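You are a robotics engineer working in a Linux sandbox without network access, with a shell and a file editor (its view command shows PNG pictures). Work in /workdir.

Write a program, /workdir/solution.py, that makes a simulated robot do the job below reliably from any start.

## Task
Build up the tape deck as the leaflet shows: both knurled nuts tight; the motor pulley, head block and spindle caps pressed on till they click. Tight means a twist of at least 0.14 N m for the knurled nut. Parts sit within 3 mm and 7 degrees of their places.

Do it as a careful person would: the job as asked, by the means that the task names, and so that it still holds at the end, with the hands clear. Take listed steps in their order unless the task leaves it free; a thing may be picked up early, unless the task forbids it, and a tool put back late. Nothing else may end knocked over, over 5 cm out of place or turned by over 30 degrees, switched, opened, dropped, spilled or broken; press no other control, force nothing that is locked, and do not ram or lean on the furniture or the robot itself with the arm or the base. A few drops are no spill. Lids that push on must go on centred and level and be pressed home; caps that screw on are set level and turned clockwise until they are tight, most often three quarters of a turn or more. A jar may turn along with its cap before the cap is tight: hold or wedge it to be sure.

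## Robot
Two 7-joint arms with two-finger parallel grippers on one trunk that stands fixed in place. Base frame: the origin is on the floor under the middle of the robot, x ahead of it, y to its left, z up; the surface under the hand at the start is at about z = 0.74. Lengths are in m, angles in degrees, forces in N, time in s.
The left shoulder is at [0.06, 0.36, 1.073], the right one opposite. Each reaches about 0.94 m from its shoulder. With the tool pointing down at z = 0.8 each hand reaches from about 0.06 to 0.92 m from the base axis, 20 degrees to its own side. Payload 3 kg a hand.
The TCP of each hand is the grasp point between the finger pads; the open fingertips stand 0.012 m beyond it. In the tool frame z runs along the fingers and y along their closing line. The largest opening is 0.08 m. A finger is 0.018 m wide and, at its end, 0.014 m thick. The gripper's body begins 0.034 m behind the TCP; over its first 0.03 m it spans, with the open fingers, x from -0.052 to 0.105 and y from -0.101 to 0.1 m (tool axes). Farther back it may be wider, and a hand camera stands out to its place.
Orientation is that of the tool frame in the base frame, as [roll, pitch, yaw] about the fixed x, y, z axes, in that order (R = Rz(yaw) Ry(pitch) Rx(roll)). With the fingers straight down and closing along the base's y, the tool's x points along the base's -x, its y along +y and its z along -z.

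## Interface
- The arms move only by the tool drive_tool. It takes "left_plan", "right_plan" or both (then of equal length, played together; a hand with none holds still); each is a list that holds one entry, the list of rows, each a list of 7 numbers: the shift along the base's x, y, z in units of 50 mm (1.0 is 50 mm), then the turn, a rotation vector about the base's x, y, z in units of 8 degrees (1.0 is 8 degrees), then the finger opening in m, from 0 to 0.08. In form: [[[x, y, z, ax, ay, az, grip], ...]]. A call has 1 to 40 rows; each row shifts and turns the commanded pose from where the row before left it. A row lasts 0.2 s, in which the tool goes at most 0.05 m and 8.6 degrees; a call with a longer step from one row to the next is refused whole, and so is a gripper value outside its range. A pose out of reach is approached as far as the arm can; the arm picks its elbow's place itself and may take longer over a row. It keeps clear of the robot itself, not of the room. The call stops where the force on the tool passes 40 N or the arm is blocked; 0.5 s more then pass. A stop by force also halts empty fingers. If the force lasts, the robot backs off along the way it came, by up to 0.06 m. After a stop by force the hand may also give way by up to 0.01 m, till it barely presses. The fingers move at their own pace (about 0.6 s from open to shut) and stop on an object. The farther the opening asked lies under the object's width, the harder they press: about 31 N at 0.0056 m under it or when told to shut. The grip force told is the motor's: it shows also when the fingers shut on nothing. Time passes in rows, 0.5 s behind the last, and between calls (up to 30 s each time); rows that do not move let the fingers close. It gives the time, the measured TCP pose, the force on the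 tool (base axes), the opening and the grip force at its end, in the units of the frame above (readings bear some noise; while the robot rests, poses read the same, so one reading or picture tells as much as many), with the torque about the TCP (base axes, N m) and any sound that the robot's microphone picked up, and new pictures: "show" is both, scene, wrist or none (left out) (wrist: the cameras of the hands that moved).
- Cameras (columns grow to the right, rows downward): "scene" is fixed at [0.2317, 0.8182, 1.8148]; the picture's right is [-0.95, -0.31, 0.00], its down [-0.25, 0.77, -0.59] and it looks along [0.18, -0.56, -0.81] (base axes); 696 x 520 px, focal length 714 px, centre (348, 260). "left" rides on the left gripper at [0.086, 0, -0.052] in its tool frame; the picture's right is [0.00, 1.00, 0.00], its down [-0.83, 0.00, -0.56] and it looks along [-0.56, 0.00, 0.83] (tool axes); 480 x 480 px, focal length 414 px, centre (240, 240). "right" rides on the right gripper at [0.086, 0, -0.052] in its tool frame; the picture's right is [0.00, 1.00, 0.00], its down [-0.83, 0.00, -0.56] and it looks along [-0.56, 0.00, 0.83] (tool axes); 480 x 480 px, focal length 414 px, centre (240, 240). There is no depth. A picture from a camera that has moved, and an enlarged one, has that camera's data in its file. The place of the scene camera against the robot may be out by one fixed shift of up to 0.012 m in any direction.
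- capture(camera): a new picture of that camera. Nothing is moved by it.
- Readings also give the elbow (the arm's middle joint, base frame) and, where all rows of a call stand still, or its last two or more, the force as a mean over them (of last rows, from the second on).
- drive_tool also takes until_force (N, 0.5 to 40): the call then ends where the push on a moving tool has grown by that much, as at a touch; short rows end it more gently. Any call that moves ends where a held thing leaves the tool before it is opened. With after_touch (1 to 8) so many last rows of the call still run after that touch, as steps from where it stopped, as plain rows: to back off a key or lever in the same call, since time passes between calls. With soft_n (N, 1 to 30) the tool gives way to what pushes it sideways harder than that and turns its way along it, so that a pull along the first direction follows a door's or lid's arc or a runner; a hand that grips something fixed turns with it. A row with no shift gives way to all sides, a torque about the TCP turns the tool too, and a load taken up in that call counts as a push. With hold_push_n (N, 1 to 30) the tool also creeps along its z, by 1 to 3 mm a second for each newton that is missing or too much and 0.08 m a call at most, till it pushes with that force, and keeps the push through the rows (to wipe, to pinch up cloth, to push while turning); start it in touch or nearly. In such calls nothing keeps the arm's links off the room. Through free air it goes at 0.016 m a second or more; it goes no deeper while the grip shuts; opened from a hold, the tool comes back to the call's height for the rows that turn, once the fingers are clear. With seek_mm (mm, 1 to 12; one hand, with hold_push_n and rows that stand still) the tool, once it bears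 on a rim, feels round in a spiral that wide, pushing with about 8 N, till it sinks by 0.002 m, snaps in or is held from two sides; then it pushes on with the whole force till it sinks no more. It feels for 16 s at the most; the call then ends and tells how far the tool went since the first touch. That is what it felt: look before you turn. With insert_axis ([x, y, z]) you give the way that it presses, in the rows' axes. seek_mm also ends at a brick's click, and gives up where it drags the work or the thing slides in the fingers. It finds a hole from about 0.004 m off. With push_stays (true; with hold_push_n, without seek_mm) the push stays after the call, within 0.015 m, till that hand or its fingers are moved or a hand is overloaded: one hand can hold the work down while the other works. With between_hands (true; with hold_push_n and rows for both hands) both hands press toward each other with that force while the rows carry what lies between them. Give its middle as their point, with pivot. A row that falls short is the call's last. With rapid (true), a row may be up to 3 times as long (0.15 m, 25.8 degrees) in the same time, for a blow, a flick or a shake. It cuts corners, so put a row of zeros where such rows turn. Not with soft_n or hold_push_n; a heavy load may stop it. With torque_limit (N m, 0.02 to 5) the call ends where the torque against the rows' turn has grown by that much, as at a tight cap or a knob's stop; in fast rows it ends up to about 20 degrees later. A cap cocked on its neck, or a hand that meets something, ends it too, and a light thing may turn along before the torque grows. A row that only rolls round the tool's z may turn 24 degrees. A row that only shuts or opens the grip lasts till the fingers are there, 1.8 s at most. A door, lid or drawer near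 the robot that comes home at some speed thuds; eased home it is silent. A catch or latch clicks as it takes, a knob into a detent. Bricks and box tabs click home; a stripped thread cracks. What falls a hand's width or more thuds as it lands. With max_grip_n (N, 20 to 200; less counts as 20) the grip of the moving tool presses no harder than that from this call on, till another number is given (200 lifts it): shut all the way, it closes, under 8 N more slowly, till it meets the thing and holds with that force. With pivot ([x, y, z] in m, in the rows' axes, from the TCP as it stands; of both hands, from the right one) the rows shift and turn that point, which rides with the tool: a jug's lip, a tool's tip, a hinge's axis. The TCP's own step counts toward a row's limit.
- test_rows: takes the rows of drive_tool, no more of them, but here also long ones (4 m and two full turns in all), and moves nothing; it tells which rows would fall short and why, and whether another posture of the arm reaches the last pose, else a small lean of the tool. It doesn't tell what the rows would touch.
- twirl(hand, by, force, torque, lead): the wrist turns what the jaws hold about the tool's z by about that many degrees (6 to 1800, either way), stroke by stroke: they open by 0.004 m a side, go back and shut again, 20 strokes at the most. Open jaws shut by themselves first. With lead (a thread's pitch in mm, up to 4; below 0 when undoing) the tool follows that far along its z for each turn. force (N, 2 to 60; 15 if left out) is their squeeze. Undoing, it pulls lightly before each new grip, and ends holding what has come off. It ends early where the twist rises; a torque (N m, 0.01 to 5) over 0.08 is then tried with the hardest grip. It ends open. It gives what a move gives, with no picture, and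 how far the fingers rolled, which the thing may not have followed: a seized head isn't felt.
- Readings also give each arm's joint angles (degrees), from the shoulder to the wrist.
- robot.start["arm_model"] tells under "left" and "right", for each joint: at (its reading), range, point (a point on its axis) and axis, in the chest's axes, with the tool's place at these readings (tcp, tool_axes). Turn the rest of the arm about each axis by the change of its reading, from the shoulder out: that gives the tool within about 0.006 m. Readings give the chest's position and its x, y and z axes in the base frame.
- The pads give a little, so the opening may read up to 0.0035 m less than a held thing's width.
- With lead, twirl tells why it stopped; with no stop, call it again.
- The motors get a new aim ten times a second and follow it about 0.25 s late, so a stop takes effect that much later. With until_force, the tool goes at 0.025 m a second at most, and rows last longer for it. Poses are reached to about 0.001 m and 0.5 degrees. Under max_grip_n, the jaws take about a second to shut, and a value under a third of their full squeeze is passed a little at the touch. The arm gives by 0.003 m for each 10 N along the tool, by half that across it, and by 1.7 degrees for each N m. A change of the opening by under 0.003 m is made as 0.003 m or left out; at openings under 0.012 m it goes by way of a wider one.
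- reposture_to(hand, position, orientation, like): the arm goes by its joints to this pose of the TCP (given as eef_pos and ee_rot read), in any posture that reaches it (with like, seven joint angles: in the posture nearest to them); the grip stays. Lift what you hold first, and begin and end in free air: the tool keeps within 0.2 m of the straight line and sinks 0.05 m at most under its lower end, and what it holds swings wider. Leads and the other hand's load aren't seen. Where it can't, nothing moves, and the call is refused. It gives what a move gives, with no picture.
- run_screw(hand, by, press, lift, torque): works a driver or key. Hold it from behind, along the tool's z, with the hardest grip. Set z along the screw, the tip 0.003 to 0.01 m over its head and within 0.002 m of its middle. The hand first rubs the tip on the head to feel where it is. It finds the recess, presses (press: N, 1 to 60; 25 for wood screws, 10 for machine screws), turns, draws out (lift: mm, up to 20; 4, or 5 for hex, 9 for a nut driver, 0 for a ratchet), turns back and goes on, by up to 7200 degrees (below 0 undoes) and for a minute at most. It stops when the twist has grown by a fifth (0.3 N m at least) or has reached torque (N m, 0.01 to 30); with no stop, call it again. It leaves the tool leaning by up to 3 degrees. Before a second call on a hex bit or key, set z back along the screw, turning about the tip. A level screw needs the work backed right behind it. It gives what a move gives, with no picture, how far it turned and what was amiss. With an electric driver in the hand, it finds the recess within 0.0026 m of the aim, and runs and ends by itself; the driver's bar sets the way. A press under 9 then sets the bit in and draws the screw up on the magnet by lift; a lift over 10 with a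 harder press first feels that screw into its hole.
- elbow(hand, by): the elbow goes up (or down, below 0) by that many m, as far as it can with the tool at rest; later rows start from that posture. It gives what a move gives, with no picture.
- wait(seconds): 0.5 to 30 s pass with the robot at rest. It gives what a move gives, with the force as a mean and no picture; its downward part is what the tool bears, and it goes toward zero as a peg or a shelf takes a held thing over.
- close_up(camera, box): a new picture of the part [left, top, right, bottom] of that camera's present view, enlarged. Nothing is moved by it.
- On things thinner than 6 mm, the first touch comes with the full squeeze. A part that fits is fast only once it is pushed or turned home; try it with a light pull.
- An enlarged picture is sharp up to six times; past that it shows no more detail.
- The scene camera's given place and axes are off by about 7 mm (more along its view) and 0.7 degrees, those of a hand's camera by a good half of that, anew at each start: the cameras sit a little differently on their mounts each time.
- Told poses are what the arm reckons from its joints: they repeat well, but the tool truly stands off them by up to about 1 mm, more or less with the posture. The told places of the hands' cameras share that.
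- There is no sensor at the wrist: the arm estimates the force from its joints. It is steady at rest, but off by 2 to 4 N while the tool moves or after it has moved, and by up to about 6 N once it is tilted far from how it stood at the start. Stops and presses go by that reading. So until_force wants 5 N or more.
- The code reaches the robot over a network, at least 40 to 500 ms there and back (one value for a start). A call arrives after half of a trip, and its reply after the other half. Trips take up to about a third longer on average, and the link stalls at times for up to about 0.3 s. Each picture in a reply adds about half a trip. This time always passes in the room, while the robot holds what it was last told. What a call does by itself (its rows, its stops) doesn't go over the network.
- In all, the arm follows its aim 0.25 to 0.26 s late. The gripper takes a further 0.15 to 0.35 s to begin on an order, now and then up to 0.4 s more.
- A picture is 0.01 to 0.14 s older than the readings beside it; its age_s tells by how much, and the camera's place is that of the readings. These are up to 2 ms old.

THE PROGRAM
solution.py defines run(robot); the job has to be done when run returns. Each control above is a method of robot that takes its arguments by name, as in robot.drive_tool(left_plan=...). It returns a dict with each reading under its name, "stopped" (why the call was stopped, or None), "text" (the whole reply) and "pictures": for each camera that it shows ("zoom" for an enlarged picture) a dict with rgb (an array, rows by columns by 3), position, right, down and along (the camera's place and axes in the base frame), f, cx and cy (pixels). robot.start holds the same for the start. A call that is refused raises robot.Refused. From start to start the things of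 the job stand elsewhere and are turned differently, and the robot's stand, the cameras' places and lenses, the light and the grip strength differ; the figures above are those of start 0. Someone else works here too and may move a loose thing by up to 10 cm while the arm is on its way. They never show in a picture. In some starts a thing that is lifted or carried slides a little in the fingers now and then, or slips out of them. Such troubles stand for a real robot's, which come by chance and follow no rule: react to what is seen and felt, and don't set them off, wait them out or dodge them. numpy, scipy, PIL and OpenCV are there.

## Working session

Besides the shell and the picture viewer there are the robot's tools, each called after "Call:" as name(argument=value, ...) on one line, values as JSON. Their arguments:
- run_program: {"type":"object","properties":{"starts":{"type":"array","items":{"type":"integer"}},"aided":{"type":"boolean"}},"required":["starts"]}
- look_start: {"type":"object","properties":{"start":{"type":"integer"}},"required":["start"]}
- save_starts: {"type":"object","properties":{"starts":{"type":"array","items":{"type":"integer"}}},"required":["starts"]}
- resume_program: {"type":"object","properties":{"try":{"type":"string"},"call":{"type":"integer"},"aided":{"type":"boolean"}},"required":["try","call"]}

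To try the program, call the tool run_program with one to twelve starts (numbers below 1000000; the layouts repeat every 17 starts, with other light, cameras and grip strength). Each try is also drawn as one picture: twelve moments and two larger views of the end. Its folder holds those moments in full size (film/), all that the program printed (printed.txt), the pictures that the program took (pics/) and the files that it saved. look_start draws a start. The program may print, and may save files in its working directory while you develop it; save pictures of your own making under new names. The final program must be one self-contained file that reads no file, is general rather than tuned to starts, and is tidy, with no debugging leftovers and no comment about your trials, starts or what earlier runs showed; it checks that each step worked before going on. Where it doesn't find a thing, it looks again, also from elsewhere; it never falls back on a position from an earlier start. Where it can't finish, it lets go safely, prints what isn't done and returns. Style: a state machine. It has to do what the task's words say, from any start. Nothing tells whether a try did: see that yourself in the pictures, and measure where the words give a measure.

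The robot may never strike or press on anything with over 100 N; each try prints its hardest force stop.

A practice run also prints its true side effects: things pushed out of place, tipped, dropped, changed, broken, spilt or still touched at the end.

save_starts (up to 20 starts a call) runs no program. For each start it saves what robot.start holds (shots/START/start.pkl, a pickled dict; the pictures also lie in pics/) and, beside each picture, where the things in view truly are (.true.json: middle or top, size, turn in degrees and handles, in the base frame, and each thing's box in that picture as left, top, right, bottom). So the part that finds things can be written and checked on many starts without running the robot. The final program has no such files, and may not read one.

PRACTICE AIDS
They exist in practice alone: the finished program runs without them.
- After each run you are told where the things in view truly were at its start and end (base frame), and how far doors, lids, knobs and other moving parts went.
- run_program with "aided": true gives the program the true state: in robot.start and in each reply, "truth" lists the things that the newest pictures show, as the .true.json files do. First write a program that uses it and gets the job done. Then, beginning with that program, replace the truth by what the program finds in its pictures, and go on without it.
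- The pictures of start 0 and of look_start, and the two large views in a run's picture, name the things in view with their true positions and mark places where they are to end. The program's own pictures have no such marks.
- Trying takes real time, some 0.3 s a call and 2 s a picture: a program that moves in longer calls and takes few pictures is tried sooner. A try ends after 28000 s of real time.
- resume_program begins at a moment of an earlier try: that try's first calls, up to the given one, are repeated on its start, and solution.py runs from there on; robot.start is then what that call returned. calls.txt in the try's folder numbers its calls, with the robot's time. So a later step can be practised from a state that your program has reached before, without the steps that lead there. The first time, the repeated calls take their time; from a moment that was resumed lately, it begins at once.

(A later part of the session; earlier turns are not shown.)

```bash
cd /workdir/runs/022_start46; grep -n -A22 "^SET_DOWN t=634" log.txt | cut -c1-200; ls pics | wc -l; ls pics | sed -n 1,10p; sed -n '330,345p' calls.txt | cut -c1-200; cat /workdir/mont.py; cat /workdir/src/e_search.py
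```

```text
275:SET_DOWN t=634 knurled nut left [-30  43  19  99 -20  40 -92]
276-    call 349 cpu 75
277-  rest lean 0 yaw -30 [0.638 0.442 0.766] tilt 90.32
278-  settle [1.183 0.019 0.299] [-0.009 -0.259 -0.113]
279-  reply left stopped in row 13 (left hand): the force on the tool changed by as much as was asked; the commanded pose now lies on the row's line, as far along as t None [637.1 442.5 768.1] 0.0176
280-INSPECT t=648 knurled nut left [-20  30  11 119 -11  31 -30]
281-    call 355 cpu 77
282-  closer 2 ((guide  60 22) (guide  28 20) (knurle 156 19) (knurle 154 6) (reel t 89 -18))
283-TROUBLE the knurled nut is not where it was seen
284-RECOVER t=654 knurled nut left [ -34   22   26  119  -15   40 -109]
285-    call 361 cpu 78
286-SURVEY t=655 knurled nut left [ -34   22   26  119  -15   40 -109]
287-    call 362 cpu 78
288-calibrated 0.7436 [0.641 0.138 0.741] ()
289-  stock ((reel table [ 0.645 -0.074  0.766] 0 407 False) (reel table [ 0.722 -0.068  0.766] 0 395 False) (pinch roller [0.764 0.321 0.759] 0 208 False) (head block [0.513 0.286 0.758] 25 219 False
290-CHOOSE t=687 knurled nut right [-19   6  48 111  11  94  28]
291-    call 420 cpu 111
292-INSPECT t=687 knurled nut right [-19   6  48 111  11  94  28]
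293-    call 420 cpu 111
294-  closer 2 ((knurle 4 116) (knurle 9 113) (knurle 9 112) (knurle 9 103) (knurle 5 101) (knurle 9 100) (knurle 53 38))
295-  fine [546.71  110.402 810.934] [0.019 0.027 0.999] low 63.04
296-    pic 59 inspect
297-    pic 60 inspect
1528
000_left.json
000_left.png
000_right.json
000_right.png
000_scene.json
000_scene.png
006_left.json
006_left.png
007_zoom.json
007_zoom.png
330 597.0 s drive_tool
331 598.0 s drive_tool
332 599.9 s drive_tool
333 600.0 s capture
334 600.4 s close_up
335 600.9 s test_rows
336 609.8 s drive_tool
337 611.6 s drive_tool
338 611.8 s close_up
339 612.1 s test_rows
340 615.5 s drive_tool
341 615.7 s close_up
342 622.0 s test_rows
343 626.7 s drive_tool
344 626.8 s close_up
345 627.9 s drive_tool
import sys,glob
from PIL import Image
def mont(files,out,cols=4,size=480,rot=0):
    n=len(files); rows=(n+cols-1)//cols
    W=Image.new('RGB',(cols*size,rows*size))
    for i,f in enumerate(files):
        im=Image.open(f) if isinstance(f,str) else Image.fromarray(f)
        im=im.convert('RGB')
        if rot: im=im.rotate(rot)
        im.thumbnail((size,size),Image.LANCZOS)
        W.paste(im,(size*(i%cols),size*(i//cols)))
    W.save(out)
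if __name__=='__main__':
    mont(sys.argv[5:],sys.argv[1],int(sys.argv[2]),int(sys.argv[3]),int(sys.argv[4]))
# ---------------------------------------------------------------- searching pictures

DIRECTIONS = 12


class Grid:
    """Square cells over a piece of a level plane."""

    def __init__(self, low, high, cell):
        self.low, self.cell = np.array(low[:2], float), cell
        self.size = tuple(np.round((np.array(high[:2]) - self.low) / cell).astype(int) + 1)

    def index(self, points):
        return np.rint((np.asarray(points)[..., :2] - self.low) / self.cell).astype(int)

    def place(self, index):
        return self.low + np.asarray(index) * self.cell

    def points(self, height):
        x, y = (low + self.cell * np.arange(count) for low, count in zip(self.low, self.size))
        return np.stack(np.broadcast_arrays(x[:, None], y[None, :], height), -1)


def laid_flat(view, grid, height, blockers=()):
    """The view's logarithm laid on a level plane, and which cells it shows."""
    pixels, depth = view.project(grid.points(height))
    blur = 0.5 * grid.cell * view.f / float(np.median(depth))
    return (np.log(sample(view.level(blur), pixels) + BLACK_LEVEL),
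            (sample(view.mask(blockers, height), pixels) > 250) & view.inside(pixels, 1))


def edge_maps(flat, contrast, tolerance):
    """For each direction, how clear an edge across it lies within tolerance cells of each cell."""
    dx, dy = (cv2.Sobel(flat, cv2.CV_32F, k, 1 - k, scale=0.25) for k in (0, 1))
    xx, xy, yy = (dx * dx).sum(2), (dx * dy).sum(2), (dy * dy).sum(2)
    power = xx + yy
    cosine, sine = (xx - yy) / (power + 1e-9), 2 * xy / (power + 1e-9)
    strength = power / (power + contrast ** 2)
    maps = []
    for angle in np.arange(DIRECTIONS) * 2 * np.pi / DIRECTIONS:
        agreement = np.maximum(cosine * np.cos(angle) + sine * np.sin(angle), 0).astype(np.float32)
        maps.append(cv2.dilate(strength * agreement ** 3, np.ones((2 * tolerance + 1,) * 2)))
    return np.array(maps)


def direction_of(tangents):
    """The number of the edge map for each of these level tangents."""
    across = np.arctan2(tangents[..., 0], -tangents[..., 1])
    return np.rint(across / np.pi * DIRECTIONS).astype(int) % DIRECTIONS


def peaks(values, count, apart):
    """The cells of the highest local peaks."""
    values = values.astype(np.float32)
    cells = np.argwhere(values >= cv2.dilate(values, np.ones((2 * apart + 1,) * 2)))
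    return [tuple(cell) for cell in cells[np.argsort(-values[tuple(cells.T)])[:count]]]


def find_figures(views, area, height, strokes, yaws, count):
    """The likeliest poses of a level figure of strokes, (start, end, weight), at that height."""
    points, tangents, weights = (np.array(column) for column in zip(*(
        (start + s * (end - start), end - start, weight) for start, end, weight in strokes
        for s in spread(0, 1, 15 * MM / np.linalg.norm(end - start)))))
    size = np.linalg.norm(points, axis=1).max()
    grid = Grid(area[0] - size, area[1] + size, 3 * MM)
    maps = np.zeros((DIRECTIONS, *grid.size), np.float32)
    for view in views:
        flat, shown = laid_flat(view, grid, height)
        maps = np.maximum(maps, edge_maps(flat, 0.15, 1) * shown)
    maps -= maps.mean(0)
    border = int(size / grid.cell)
    rows, columns = np.array(grid.size) - 2 * border - 2
    best, best_yaw = np.full((rows, columns), -np.inf), np.zeros((rows, columns))
    for yaw in yaws:
        rotation = turn(yaw * Z)
        cells = np.rint((points @ rotation.T)[:, :2] / grid.cell).astype(int) + border + 1
        score = sum(weight * maps[k, i:i + rows, j:j + columns] for weight, k, (i, j)
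                    in zip(weights.astype(np.float32), direction_of(tangents @ rotation.T), cells))
        best_yaw[score > best] = yaw
        best = np.maximum(best, score)
    return [frame(turn(best_yaw[cell] * Z), (*grid.place(np.add(cell, border + 1)), height))
            for cell in peaks(best, count, 8)]


def find_rectangles(views, area, top, half_sides, count):
    """The likeliest poses of a thing with a rectangular top; each also turned half round."""
    corners = np.array([(1, 1, 0), (-1, 1, 0), (-1, -1, 0), (1, -1, 0)]) * (*half_sides, 0) * MM
    strokes = [(start, end, 1) for start, end in zip(corners, np.roll(corners, 1, 0))]
    return [pose @ frame(turn(yaw * Z)) for pose in find_figures(
        views, area, top, strokes, np.arange(-90, 90, 1.5) * DEG, count) for yaw in (0, np.pi)]


def colour_fit(rgb, ranges):
    """How well these picture values lie within the ranges of a colour, from 0 to 1."""
    red, green, blue = np.moveaxis(np.log(rgb + 12), -1, 0)
    values = np.stack([red - green, green - blue, rgb.mean(-1)], -1)
    outside = np.maximum(np.maximum(ranges[..., 0] - values, values - ranges[..., 1]), 0)
    return np.exp(-0.5 * ((outside / (0.06, 0.08, 22)) ** 2).sum(-1))


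def colour_match(shape, pose, view, blockers=(), fingers=True):
    """The sum of colour fits over the skin in view, and the number of points."""
    points, colours = shape.surface(apply(invert(pose), view.eye))
    points = apply(pose, points)
    pixels = view.project(points)[0]
    shown = view.inside(pixels) & view.open_to(points, blockers, fingers)
    if not shown.any():
        return 0.0, 0
    ranges = np.array([COLOURS[colour] for colour in colours[shown]])
    return colour_fit(sample(view.level(1), pixels[None, shown])[0], ranges).sum(), shown.sum()


def busy_spots(views, grid, height, blockers, count):
    """Places on a level plane where edges of several directions meet."""
    total, seen = np.zeros(grid.size, np.float32), np.zeros(grid.size, np.float32)
    for view in views:
        flat, shown = laid_flat(view, grid, height, blockers)
        shown = cv2.erode(shown.astype(np.uint8), np.ones((5, 5)))
        dx, dy = (cv2.Sobel(flat, cv2.CV_32F, k, 1 - k, scale=0.25) for k in (0, 1))
        xx, xy, yy = (dx * dx).sum(2), (dx * dy).sum(2), (dy * dy).sum(2)
        xx, xy, yy = (cv2.GaussianBlur(shown * part / (xx + yy + 0.2 ** 2), (0, 0), 6 * MM / grid.cell)
                      for part in (xx, xy, yy))
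        total += shown * (xx + yy - np.hypot(xx - yy, 2 * xy))
        seen += shown
    busy = cv2.GaussianBlur(total / np.maximum(seen, 1), (0, 0), 2)
    return [grid.place(cell) for cell in peaks(busy, count, int(9 * MM / grid.cell)) if busy[cell] > 0.04]


@cache
def attitudes(kind):
    """The ways that a kind may lie: rotations, and how high its middle then is."""
    def turned(tips, count):
        return [turn(yaw * Z) @ turn(np.array(tip) * DEG)
                for tip in tips for yaw in np.arange(count) * 2 * np.pi / count]

    if not kind.round:
        rotations = turned([0 * X, 90 * X, -90 * X, 180 * X, 90 * Y, -90 * Y], 24) + turned(
            [27 * X, -27 * X, 27 * Y, -27 * Y], 18)
    elif kind.reversible:
        rotations = turned([0 * X], 1) + turned([35 * X, 60 * X], 10) + turned([90 * X], 24)[:12]
    else:
        rotations = (turned([0 * X, 180 * X], 1) + turned([28 * X, 58 * X, 120 * X, 148 * X], 12)
                     + turned([90 * X], 24))
    rotations = np.array(rotations)
    return rotations, -((kind.points - kind.middle) @ rotations[:, 2].T).min(0)


@cache
def aspect(kind, polar, azimuth):
    """A fixed number of outline and skin points, about the middle, as seen from that way (degrees)."""
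    eye = kind.middle + 0.3 * turn(azimuth * DEG * Z) @ turn(polar * DEG * Y) @ Z
    points, tangents, lengths = kind.shape.outline(eye)
    lengths = lengths * np.linalg.norm(np.cross(tangents, unit(eye - points)), axis=1)
    chosen = np.searchsorted(np.cumsum(lengths), spread(0, lengths.sum(), lengths.sum() / 48))
    skin, colours = kind.shape.surface(eye)
    some = np.linspace(0, len(skin) - 1, 16).astype(int)
    names = list(COLOURS)
    return (np.r_[points[chosen], skin[some]] - kind.middle, tangents[chosen],
            [names.index(colour) for colour in colours[some]], lengths.sum())


def worth(support, colour):
    """What a mm of outline counts for, when so much of edges and colours agrees."""
    return support * (0.35 + 0.65 * colour) - 0.27


class Patch:
    """The views of the surroundings of a spot, laid flat, to try parts in all attitudes there."""

    def __init__(self, views, spot, radius, ground, blockers):
        self.spot, self.ground, self.level = np.array(spot[:2]), ground, ground + 10 * MM
        self.grid = Grid(self.spot - radius - 65 * MM, self.spot + radius + 65 * MM, MM)
        self.reach = int(radius / MM)
        self.views, self.windows = views, []
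        ranges = np.array(list(COLOURS.values()), np.float32)[:, None, None]
        for view in views:
            flat, shown = laid_flat(view, self.grid, self.level, blockers)
            colours = colour_fit(np.exp(flat[::2, ::2]) - BLACK_LEVEL, ranges).repeat(2, 1).repeat(2, 2)
            maps = np.r_[np.where(shown, edge_maps(flat, 0.14, 1), 0.35),
                         np.where(shown, colours[:, :flat.shape[0], :flat.shape[1]], 0.6)]
            self.windows.append(np.lib.stride_tricks.sliding_window_view(
                (255 * maps).astype(np.uint8), (2 * self.reach + 1,) * 2, (1, 2)))

    def guesses(self, kind, count):
        """The best (worth, pose) for a kind of part, each in another attitude."""
        rotations, heights = attitudes(kind)
        middles = np.c_[np.tile(self.spot, (len(heights), 1)), self.ground + heights]
        total = 0.0
        for view, windows in zip(self.views, self.windows):
            sight = np.einsum("hji,hj->hi", rotations, unit(view.eye - middles))
            polar = np.rint(np.arccos(sight[:, 2].clip(-1, 1)) / (10 * DEG)).astype(int) * 10
            azimuth = np.arctan2(sight[:, 1], sight[:, 0])
            spin = Rotation.from_rotvec((azimuth * kind.round)[:, None] * Z).as_matrix()
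            azimuth = np.rint(azimuth / (20 * DEG)).astype(int) * 20 * (not kind.round)
            points, tangents, colours, lengths = (
                np.array(column) for column in zip(*map(partial(aspect, kind), polar, azimuth)))
            to_base = (rotations @ spin).transpose(0, 2, 1)
            rays, tangents = points @ to_base + middles[:, None] - view.eye, tangents @ to_base
            rays = rays / rays[..., 2:]
            tangents = tangents - rays[:, :tangents.shape[1]] * tangents[..., 2:]
            cells = self.grid.index(view.eye + rays * (self.level - view.eye[2])) - self.reach
            cells = cells.clip(0, windows.shape[1] - 1)
            found = windows[np.c_[direction_of(tangents), DIRECTIONS + colours], cells[..., 0], cells[..., 1]]
            support, colour = (part.sum(1, dtype=np.uint16) / np.float32(255 * part.shape[1])
                               for part in np.split(found, [tangents.shape[1]], 1))
            total = total + worth(support, colour) * np.sqrt(lengths)[:, None, None]
        best = total.reshape(len(total), -1).max(1) / len(self.views)
        guesses = []
        for i in np.argsort(-best)[:count]:
            offset = (np.array(np.unravel_index(total[i].argmax(), total[i].shape)) - self.reach) * MM
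            guesses.append((best[i], frame(rotations[i], middles[i] + (*offset, 0) - rotations[i] @ kind.middle)))
        return guesses


@dataclass(eq=False)
class Sighting:
    kind: Kind
    pose: np.ndarray
    support: float = 0.0
    colour: float = 0.0
    length: float = 0.0     # of its outline in one view
    spare: bool = False     # better sightings make up the number of such parts

    @property
    def middle(self):
        return apply(self.pose, self.kind.middle)

    @property
    def worth(self):
        return worth(self.support, self.colour) * np.sqrt(self.length)

    @property
    def tilt(self):
        return float(self.kind.tilt(self.pose[2, 2]))

    def covers(self, spot):
        return np.linalg.norm(self.middle[:2] - spot[:2]) < self.kind.radius + 4 * MM

    def is_like(self, other):
        """Whether both are of one kind in about one attitude."""
        turned = self.pose[:3, :3].T @ other.pose[:3, :3]
        return self.kind is other.kind and (self.kind.tilt(turned[2, 2]) if self.kind.round
                                            else np.linalg.norm(turn_vector(turned))) < 20 * DEG

    def overlaps(self, other):
        return (PLATE not in (self.kind, other.kind) and
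                np.linalg.norm(self.middle - other.middle) < 0.6 * (self.kind.radius + other.kind.radius))


def examine(kind, pose, views, blockers, freedom, reaches=(3, 2, 1.3, 0.9), slack=0.6 * MM):
    """Fits a part to the views, turning it about its middle, and judges the result."""
    fit = refine(kind.shape, pose, views, np.array(reaches) * MM, freedom, blockers,
                 slack=slack, pivot=kind.middle)
    matched, count = np.sum([colour_match(kind.shape, shifted(fit.pose, shift), view, blockers)
                             for view, shift in zip(views, fit.shifts)], 0)
    return Sighting(kind, fit.pose, fit.support, matched / max(count, 1), fit.length / len(views))


def locate(kind, pose, views, blockers, freedom):
    """Where views from one posture of the arm have a part that is near this pose."""
    return max((examine(kind, pose, views, blockers, freedom, reaches, 0.08 * MM)
                for reaches in ((1.5, 1, 0.7, 0.5), (5, 3.5, 2.5, 1.5, 1, 0.7, 0.5))), key=lambda seen: seen.support)


def views_of(place, views, blockers, count):
    """The nearest views that show the place and what is close around it."""
    around = place + 9 * MM * np.r_[np.eye(3), -np.eye(3)[:2]]
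    shown = [(view.inside(view.project(around)[0], 4) & view.open_to(around, blockers)).mean() for view in views]
    order = sorted(range(len(views)), key=lambda i: (-shown[i], np.linalg.norm(views[i].eye - place)))
    return [views[i] for i in order[:count] if shown[i] >= max(0.4, max(shown) - 0.3)]


def recognise(kinds, views, spot, radius, ground, blockers, tries):
    """Sightings of these kinds around a spot, the best first."""
    views = views_of(np.r_[spot[:2], ground + 8 * MM], views, blockers, 3)
    if not views:
        return []
    patch = Patch(views, spot, radius, ground, blockers)
    guesses = sorted(((score, kind, pose) for kind in kinds for score, pose in patch.guesses(kind, tries[1])),
                     key=lambda guess: -guess[0])
    freedom = np.r_[np.full(3, 4 * MM), np.full(3, 12 * DEG)]
    sightings = [examine(kind, pose, views, blockers, freedom)
                 for score, kind, pose in guesses[:tries[0]] if score > 0.02]
    return sorted(sightings, key=lambda sighting: -sighting.worth)
```

```bash
cd /workdir; cat src/d_fit.py src/b_shape.py
```

```text
# ---------------------------------------------------------------- fitting shapes to pictures

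EDGE_CONTRAST = 0.035
BLACK_LEVEL = 24
MOUNT_FREEDOM = np.r_[3 * MM, 3 * MM, 6 * MM, np.full(3, 0.5 * DEG)]


@dataclass(eq=False)
class Mount:
    """How a hand's camera truly sits, against where it is told to sit."""
    error: np.ndarray = field(default_factory=frame)


class View:
    """One picture, with the pose of its camera and of the fingers in front of it."""

    def __init__(self, picture, mount, opening):
        self.rgb = np.ascontiguousarray(picture["rgb"])
        self.f, self.middle = picture["f"], np.array([picture["cx"], picture["cy"]]) - 0.5
        u, _, vt = np.linalg.svd(np.c_[picture["right"], picture["down"], picture["along"]])
        self.told = frame(u @ vt, picture["position"])
        self.mount, self.opening = mount, opening
        self._levels = {}

    @property
    def pose(self):
        return self.told @ self.mount.error

    @property
    def tool(self):
        return self.told @ invert(CAMERA)

    @property
    def eye(self):
        return self.pose[:3, 3]

    def taken_from(self, tool):
        """The same picture, had the tool stood there."""
        view = copy(self)
        view.told = tool @ CAMERA
        return view

    def project(self, points):
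        """Pixels and depths of points in the base frame."""
        local = apply(invert(self.pose), points)
        depth = np.maximum(local[..., 2], 1e-3)
        return self.middle + self.f * local[..., :2] / depth[..., None], depth

    def on_level(self, pixels, height):
        """Where the rays through these pixels meet a level plane."""
        flat = (np.asarray(pixels, float) - self.middle) / self.f
        rays = np.concatenate([flat, np.ones_like(flat[..., :1])], -1) @ self.pose[:3, :3].T
        return self.eye + rays * (height - self.eye[2]) / rays[..., 2:]

    def inside(self, pixels, border=0.0):
        size = np.array(self.rgb.shape[1::-1]) - 1
        return ((pixels >= border) & (pixels <= size - border)).all(-1)

    def finger_blockers(self):
        return [(FINGER_SHADE, pose) for pose in finger_poses(self.tool, self.opening)]

    def open_to(self, points, blockers=(), fingers=True):
        """Which points are hidden neither by the fingers nor by the blockers, (shape, pose)."""
        shown = np.ones(len(points), bool)
        for shape, pose in [*blockers, *(self.finger_blockers() if fingers else ())]:
            local = invert(pose)
            shown &= ~shape.hides(apply(local, points), apply(local, self.eye))
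        return shown

    def mask(self, blockers, height):
        """255 for the pixels that the fingers and the blockers leave free above that height."""
        mask = np.full(self.rgb.shape[:2], 255, np.uint8)
        for shape, pose in [*blockers, *self.finger_blockers()]:
            for corners in (apply(pose, hull) for hull in shape.hulls):
                if corners[:, 2].max() > height:
                    pixels = self.project(corners)[0].clip(-2e4, 2e4)
                    cv2.fillConvexPoly(mask, cv2.convexHull(pixels.astype(np.int32)), 0)
        return mask

    def level(self, blur):
        """The picture, blurred by about so many pixels."""
        key = int(round(2 * np.log2(max(blur, 0.7))))
        if key not in self._levels:
            self._levels[key] = cv2.GaussianBlur(self.rgb, (0, 0), 2 ** (key / 2))
        return self._levels[key]

    def forget(self):
        self._levels = {}


def sample(image, pixels):
    return cv2.remap(image, pixels.astype(np.float32), None, cv2.INTER_LINEAR,
                     borderMode=cv2.BORDER_REPLICATE).astype(np.float32)


@dataclass
class Trace:
    """A shape's outline in one view."""
    points: np.ndarray      # in the base frame
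    pixels: np.ndarray
    normals: np.ndarray     # across the outline, in the picture
    across: np.ndarray      # the same direction in the base frame
    lengths: np.ndarray     # of outline that each point stands for, in m
    scale: np.ndarray       # m per pixel


def trace(shape, pose, view, blockers=(), fingers=True, border=2.0):
    points, tangents, lengths = shape.outline(apply(invert(pose), view.eye))
    points, tangents = apply(pose, points), tangents @ pose[:3, :3].T
    pixels, depth = view.project(points)
    across = np.cross(tangents, unit(points - view.eye))
    foreshortening = np.linalg.norm(across, axis=1)
    keep = view.inside(pixels, border) & (foreshortening > 0.15) & (depth > 0.02)
    keep[keep] = view.open_to(points[keep], blockers, fingers)
    across = unit(across[keep])
    flat = across @ view.pose[:3, :2]
    size = np.linalg.norm(flat, axis=1)
    return Trace(points[keep], pixels[keep], flat / size[:, None], across,
                 (lengths * foreshortening)[keep], depth[keep] * size / view.f)


def edges_near(view, line, reach):
    """The three clearest picture edges across each point of a trace: offsets in m, strengths."""
    scale = float(np.median(line.scale))
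    step = max(0.6, reach / scale / 9)
    count = max(4, int(np.ceil(reach / scale / step))) + 2
    steps = np.arange(-count, count + 1) * step
    image = view.level(0.8 * step)
    pixels = line.pixels[:, None] + steps[:, None] * line.normals[:, None]
    along = line.normals[:, None, ::-1] * (1, -1) * max(1.3 * step, min(4.0, 0.25 * MM / scale))
    before, middle, after = (sample(image, pixels + k * along) for k in (-1, 0, 1))
    profile = (before + middle + after) / 3
    rise, brightness = profile[:, 2:] - profile[:, :-2], profile[:, 2:-2] + BLACK_LEVEL
    slope = np.linalg.norm(rise, axis=2)
    left, centre, right = slope[:, :-2], slope[:, 1:-1], slope[:, 2:]
    contrast = np.linalg.norm(rise[:, 1:-1] / brightness, axis=2)
    sideways = np.linalg.norm((after - before)[:, 2:-2] / brightness, axis=2) * step / np.linalg.norm(along[0])
    strength = contrast ** 2 / (contrast ** 2 + EDGE_CONTRAST ** 2 + 4 * sideways ** 2)
    strength *= (centre > left) & (centre >= right) & view.inside(pixels[:, 2:-2])
    offsets = steps[2:-2] + step * 0.5 * (right - left) / np.maximum(2 * centre - left - right, 1e-6)
    best = np.argsort(-strength * (1 + contrast), axis=1)[:, :3]
    strength = np.take_along_axis(strength, best, 1)
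    offsets = np.take_along_axis(offsets, best, 1) * (strength > 0)
    return offsets * line.scale[:, None], strength


@dataclass
class Fit:
    pose: np.ndarray
    support: float          # share of the outline that lies on picture edges
    length: float           # of the outline in view, in m
    shifts: np.ndarray      # by which each view would have the thing elsewhere

    @property
    def evidence(self):
        return (self.support - 0.4) * self.length


def refine(shape, pose, views, reaches, freedom, blockers=(), fingers=True, slack=0.5 * MM,
           pivot=(0, 0, 0), mounts=()):
    """Draws a pose onto the picture edges, searching ever less far (reaches, in m).

    freedom is how far the pose may be off along and about each base axis, turning about
    the pivot; slack is how far the views may disagree with each other. The given camera mounts
    are corrected as well.
    """
    to_shape = frame(None, -np.array(pivot))
    pose = start = pose @ invert(to_shape)
    count = len(views)
    shifts = np.zeros((count, 3))
    first_mount = 6 + 3 * count
    stiffness = np.diag(np.r_[np.asarray(freedom, float), np.full(3 * count, slack),
                              np.tile(MOUNT_FREEDOM, len(mounts))] ** -2.0)
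    support = length = 0.0
    for reach in reaches:
        rows = []
        for i, view in enumerate(views):
            line = trace(shape, shifted(pose, shifts[i]) @ to_shape, view, blockers, fingers)
            if len(line.points) < 4:
                continue
            slopes = np.zeros((len(line.points), len(stiffness)))
            slopes[:, :3] = slopes[:, 6 + 3 * i:9 + 3 * i] = line.across
            slopes[:, 3:6] = np.cross(line.points - pose[:3, 3] - shifts[i], line.across)
            sight = line.points.mean(0) - view.eye
            size_doubt = sight * (0.15 * line.scale[0] + 0.03 * MM) / np.linalg.norm(line.points.std(0))
            stiffness[6 + 3 * i:9 + 3 * i, 6 + 3 * i:9 + 3 * i] = np.linalg.inv(
                slack ** 2 * np.eye(3) + np.outer(size_doubt, size_doubt))
            if view.mount in mounts:
                column = first_mount + 6 * mounts.index(view.mount)
                slopes[:, column:column + 6] = -np.c_[
                    line.across @ view.told[:3, :3],
                    np.cross(line.points - view.eye, line.across) @ view.told[:3, :3]]
            rows.append((slopes, *edges_near(view, line, reach), line.lengths,
                         np.hypot(0.45 * line.scale, 0.1 * MM)))
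        if not rows:
            return Fit(pose @ to_shape, 0.0, 0.0, shifts)
        slopes, offsets, strength, lengths, noise = (np.concatenate(part) for part in zip(*rows))
        so_far = np.concatenate([twist_between(start, pose), shifts.ravel(),
                                 *(twist_between(frame(), mount.error) for mount in mounts)])
        step = np.zeros(len(so_far))
        for width in reach * np.geomspace(0.6, 0.15, 6):
            blur = np.maximum(noise, width)[:, None]
            match = strength * np.exp(-0.5 * ((offsets - (slopes @ step)[:, None]) / blur) ** 2)
            match /= match.sum(1, keepdims=True) + 0.15
            weights = match.sum(1) * lengths / (4 * MM) / blur[:, 0] ** 2
            aims = (match * offsets).sum(1) / np.maximum(match.sum(1), 1e-9)
            step = np.linalg.solve(slopes.T @ (weights[:, None] * slopes) + stiffness,
                                   slopes.T @ (weights * aims) - stiffness @ so_far)
        pose, shifts = nudged(pose, step[:6]), shifts + step[6:first_mount].reshape(-1, 3)
        for mount, twist in zip(mounts, step[first_mount:].reshape(-1, 6)):
            mount.error = nudged(mount.error, twist)
        misses = (offsets - (slopes @ step)[:, None]) / (2 * noise[:, None])
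        length = float(lengths.sum())
        support = float((strength * np.exp(-0.5 * misses ** 2)).max(1) @ lengths) / length
    return Fit(pose @ to_shape, support, length, shifts)


# ---------------------------------------------------------------- shapes

class Shape:
    """A rigid thing as its edges, its coloured skin and the solids that hide what lies behind.

    Shapes are put together from sizes in mm and answer in m.
    """

    def __init__(self, step):
        self.step = step
        self.edges = np.zeros((0, 14))   # point, tangent, two face normals, rounding, length
        self.walls = np.zeros((0, 7))    # axis point, radius, normal (outward, upward), length
        self.skin = np.zeros((0, 6))     # point, normal
        self.colours = np.zeros(0, "U8")
        self.tubes = np.zeros((0, 6))    # x, y, outer radius, inner radius, bottom, top
        self.boxes = np.zeros((0, 6))    # low corner, high corner

    def _add_edges(self, points, tangent, first, second, length, rounding=0.0):
        rows = np.zeros((len(points), 14))
        rows[:, 0:3], rows[:, 3:6] = np.asarray(points) * MM, tangent
        rows[:, 6:9], rows[:, 9:12] = first, second
        rows[:, 12], rows[:, 13] = rounding * MM, length * MM
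        self.edges = np.vstack([self.edges, rows])

    def _add_skin(self, points, normals, colour):
        rows = np.zeros((len(points), 6))
        rows[:, :3], rows[:, 3:] = np.asarray(points) * MM, normals
        self.skin = np.vstack([self.skin, rows])
        self.colours = np.r_[self.colours, [colour] * len(rows)]

    def _around(self, radius, step, least):
        angles = spread(0, 2 * np.pi, min(step / max(radius, 1e-6), 2 * np.pi / least))
        return np.c_[np.cos(angles), np.sin(angles), np.zeros(len(angles))]

    def ring(self, middle, radius, first=(0, 1), second=(0, 1), weight=1.0):
        """A level circular edge; the two face normals are given as (outward, upward)."""
        out = self._around(radius, self.step, 14)
        self._add_edges(np.array(middle) + radius * out, np.cross(Z, out),
                        first[0] * out + first[1] * Z, second[0] * out + second[1] * Z,
                        weight * 2 * np.pi * radius / len(out))
        return self

    def line(self, start, end, first, second, rounding=0.0):
        """A straight edge between two faces; a rounded one is given by its core line."""
        start, end = np.array(start, float), np.array(end, float)
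        length = np.linalg.norm(end - start)
        along = spread(0, 1, self.step / length)[:, None]
        self._add_edges(start + along * (end - start), unit(end - start), first, second,
                        length / len(along), rounding)
        return self

    def loop(self, corners, normal):
        """A closed figure drawn on a face."""
        for start, end in zip(corners, corners[1:] + corners[:1]):
            self.line(start, end, normal, normal)
        return self

    def patch(self, low, high, normal, colour):
        """A flat coloured rectangle."""
        axes = [spread(a, b, 2 * self.step) for a, b in zip(low, high)]
        self._add_skin(np.stack(np.meshgrid(*axes), -1).reshape(-1, 3), normal, colour)
        return self

    def lathe(self, profile, at=(0, 0, 0), bore=0.0):
        """A round body. Its profile, (radius, height, colour onward), runs out, up and back in."""
        at = np.array(at, float)
        corners = np.array([corner[:2] for corner in profile], float)
        sides = np.diff(corners, axis=0)
        lengths = np.linalg.norm(sides, axis=1)
        normals = np.c_[sides[:, 1], -sides[:, 0]] / lengths[:, None]
        for i, (radius, height) in enumerate(corners):
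            before, after = max(i - 1, 0), min(i, len(sides) - 1)
            if radius > 0:
                crowded = min(lengths[before], lengths[after]) < 1.2
                self.ring(at + height * Z, radius, normals[before], normals[after],
                          0.6 if crowded else 1.0)
        for i, (side, length, normal) in enumerate(zip(sides, lengths, normals)):
            if normal[0] > 0.3:
                spots = corners[i] + spread(0, 1, 0.7 * self.step / length)[:, None] * side
                rows = [(*(at + h * Z) * MM, r * MM, *normal, length / len(spots) * MM)
                        for r, h in spots]
                self.walls = np.vstack([self.walls, rows])
                tube = (at[0], at[1], corners[i:i + 2, 0].min() - 0.15, bore,
                        at[2] + corners[i, 1] + 0.02, at[2] + corners[i + 1, 1] - 0.02)
                self.tubes = np.vstack([self.tubes, np.array(tube) * MM])
            if len(profile[i]) > 2 and length > 1.2:
                for radius, height in corners[i] + spread(0, 1, 2 * self.step / length)[:, None] * side:
                    out = self._around(radius, 2 * self.step, 6)
                    self._add_skin(at + radius * out + height * Z,
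                                   normal[0] * out + normal[1] * Z, profile[i][2])
        return self

    def prism(self, corners, bottom, top, upright_edges=True):
        """The edges of an upright prism over anticlockwise corners."""
        corners = np.c_[np.array(corners, float), np.zeros(len(corners))]
        ends = np.roll(corners, -1, axis=0)
        normals = unit(np.cross(ends - corners, Z))
        for i, (start, end) in enumerate(zip(corners, ends)):
            self.line(start + top * Z, end + top * Z, normals[i], Z)
            if bottom < top:
                self.line(start + bottom * Z, end + bottom * Z, normals[i], -Z)
                if upright_edges:
                    self.line(start + bottom * Z, start + top * Z, normals[i - 1], normals[i])
        return self

    def block(self, low, high, rounding=0.0, colour=None):
        """A box with sharp or rounded edges."""
        low, high = np.array(low, float), np.array(high, float)
        core, axes = np.array([low + rounding, high - rounding]), np.eye(3)
        for a, b, c in ((0, 1, 2), (1, 2, 0), (2, 0, 1)):
            for i, j in ((0, 0), (0, 1), (1, 0), (1, 1)):
                start = core[i, b] * axes[b] + core[j, c] * axes[c]
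                self.line(start + core[0, a] * axes[a], start + core[1, a] * axes[a],
                          (2 * i - 1) * axes[b], (2 * j - 1) * axes[c], rounding)
            for side, face in ((-1, low), (1, high)) if colour else ():
                corners = core.copy()
                corners[:, a] = face[a]
                self.patch(corners[0], corners[1], side * axes[a], colour)
        return self.solid(low + 0.3 * rounding, high - 0.3 * rounding)

    def solid(self, low, high):
        """A box that only hides things."""
        self.boxes = np.vstack([self.boxes, np.r_[np.array(low) + 0.1, np.array(high) - 0.1] * MM])
        return self

    def joined(self, other, offset):
        """This shape with another one set on it."""
        shape, (x, y, z) = Shape(self.step), offset
        shape.edges = np.vstack([self.edges, other.edges + np.r_[offset, np.zeros(11)]])
        shape.walls = np.vstack([self.walls, other.walls + np.r_[offset, np.zeros(4)]])
        shape.tubes = np.vstack([self.tubes, other.tubes + (x, y, 0, 0, z, z)])
        shape.boxes = np.vstack([self.boxes, other.boxes + np.r_[offset, offset]])
        return shape

    @cached_property
    def hulls(self):
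        """The corners of each solid."""
        around = self._around(1, 1, 20)
        return [np.array(list(product(*box.reshape(2, 3).T))) for box in self.boxes] + [
            np.vstack([(x, y, z) + radius * around for z in (bottom, top)])
            for x, y, radius, _, bottom, top in self.tubes]

    def hides(self, points, eye):
        """Which of the points lie behind this shape, seen from the eye."""
        rays = eye - points
        rays = np.where(np.abs(rays) < 1e-9, 1e-9, rays)
        hidden = np.zeros(len(points), bool)
        if len(self.tubes):
            x, y, outer, inner, bottom, top = self.tubes.T
            ends = (bottom - points[:, 2:]) / rays[:, 2:], (top - points[:, 2:]) / rays[:, 2:]
            near, far = np.maximum(np.minimum(*ends), 0), np.minimum(np.maximum(*ends), 1)
            dx, dy, rx, ry = points[:, :1] - x, points[:, 1:2] - y, rays[:, :1], rays[:, 1:2]
            closest = np.minimum(np.maximum(-(dx * rx + dy * ry) / (rx * rx + ry * ry), near), far)
            at_closest, at_near, at_far = (np.hypot(dx + t * rx, dy + t * ry)
                                           for t in (closest, near, far))
            hidden |= ((near < far) & (at_closest < outer)
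                       & (np.maximum(at_near, at_far) > inner)).any(1)
        if len(self.boxes):
            ends = [(corner - points[:, None]) / rays[:, None]
                    for corner in (self.boxes[:, :3], self.boxes[:, 3:])]
            near, far = np.minimum(*ends).max(2), np.maximum(*ends).min(2)
            hidden |= (np.maximum(near, 0) < np.minimum(far, 1)).any(1)
        return hidden

    def outline(self, eye):
        """Points, tangents and lengths of the edges and silhouettes that the eye sees."""
        edges = self.edges
        sight = unit(eye - edges[:, :3])
        first, second = ((sight * edges[:, k:k + 3]).sum(1) > 0.03 for k in (6, 9))
        shown = np.where(edges[:, 12] > 0, first != second, first | second)
        edges, sight = edges[shown], sight[shown]
        outward = unit(np.cross(edges[:, 3:6], sight))
        outward *= np.sign((outward * (edges[:, 6:9] + edges[:, 9:12])).sum(1))[:, None]
        rows = [np.c_[edges[:, :3] + edges[:, 12:13] * outward, edges[:, 3:6], edges[:, 13]]]
        offset = eye - self.walls[:, :3]
        radius, out, up, length = self.walls[:, 3:].T
        cosine = (radius - up * offset[:, 2] / out) / np.maximum(np.hypot(*offset[:, :2].T), 1e-9)
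        for side in (-1, 1):
            angle = np.arctan2(offset[:, 1], offset[:, 0]) + side * np.arccos(np.clip(cosine, -1, 1))
            radial = np.c_[np.cos(angle), np.sin(angle), np.zeros(len(angle))]
            rows.append(np.c_[self.walls[:, :3] + radius[:, None] * radial,
                              out[:, None] * Z - up[:, None] * radial, length][np.abs(cosine) < 1])
        rows = np.vstack(rows)
        rows = rows[~self.hides(rows[:, :3], eye)]
        return rows[:, :3], rows[:, 3:6], rows[:, 6]

    def surface(self, eye):
        """Points and colours of the skin that faces the eye."""
        facing = (unit(eye - self.skin[:, :3]) * self.skin[:, 3:]).sum(1) > 0.25
        points, colours = self.skin[facing, :3], self.colours[facing]
        shown = ~self.hides(points, eye)
        return points[shown], colours[shown]
```

```bash
cd /workdir/runs/022_start46; sed -n '346,366p' calls.txt | cut -c1-200; ls pics | grep png | awk -F_ '$1>=335 && $1<=362'; 
```

```text
346 630.7 s drive_tool
347 630.9 s close_up
348 632.1 s drive_tool
349 634.0 s drive_tool
350 636.2 s test_rows
351 640.9 s drive_tool
352 641.0 s capture
353 644.3 s drive_tool
354 645.5 s drive_tool
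355 647.5 s drive_tool
356 647.9 s test_rows
357 649.9 s drive_tool
358 650.0 s close_up
359 650.3 s test_rows
360 653.8 s drive_tool
361 653.9 s close_up
362 655.2 s drive_tool
363 655.4 s test_rows
364 659.7 s drive_tool
365 659.8 s capture
366 660.1 s close_up
335_zoom.png
339_zoom.png
344_zoom.png
345_left.png
347_left.png
353_left.png
354_zoom.png
358_left.png
```

```bash
cd /workdir/runs/022_start46; cat pics/354_zoom.json; echo; grep -c -E "capture|close_up" calls.txt; ls pics | grep -c png;  grep -n -E "capture|close_up" calls.txt | awk '{print NR, $0}' | awk -F'[ :]' '$3>=335 && $3<=366'; ls pics | grep png | sort -n | awk '{print NR-3, $0}' | sed -n '160,190p'
```

```text
{"position": [0.4702, 0.1503, 0.924], "right": [0.4551, 0.8904, -0.0032], "down": [0.7311, -0.3716, 0.5721], "along": [0.5081, -0.2627, -0.8202], "f": 1462.3, "cx": 190.6, "cy": 176.5, "age_s": 0.019}
761
764
139 338:338 611.8 s close_up
140 341:341 615.7 s close_up
141 344:344 626.8 s close_up
142 347:347 630.9 s close_up
143 352:352 641.0 s capture
144 358:358 650.0 s close_up
145 361:361 653.9 s close_up
146 365:365 659.8 s capture
147 366:366 660.1 s close_up
157 420_zoom.png
158 421_zoom.png
159 422_zoom.png
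160 423_zoom.png
161 426_left.png
162 427_zoom.png
163 428_zoom.png
164 429_zoom.png
165 430_zoom.png
166 435_right.png
167 436_zoom.png
168 437_zoom.png
169 438_zoom.png
170 439_zoom.png
171 442_right.png
172 443_zoom.png
173 444_zoom.png
174 445_zoom.png
175 446_zoom.png
176 449_right.png
177 450_zoom.png
178 451_zoom.png
179 452_zoom.png
180 453_zoom.png
181 456_right.png
182 457_zoom.png
183 458_zoom.png
184 459_zoom.png
185 460_zoom.png
186 466_zoom.png
187 469_zoom.png
```

```bash
cd /workdir/runs/022_start46; f=$(ls pics | grep png | sort -n | sed -n '142,149p' | sed 's#^#pics/#'); echo $f; python /workdir/mont.py /workdir/v/m.png 4 480 180 $f
```

```text
pics/376_zoom.png pics/379_zoom.png pics/382_zoom.png pics/386_zoom.png pics/391_left.png pics/397_zoom.png pics/400_zoom.png pics/404_left.png
```

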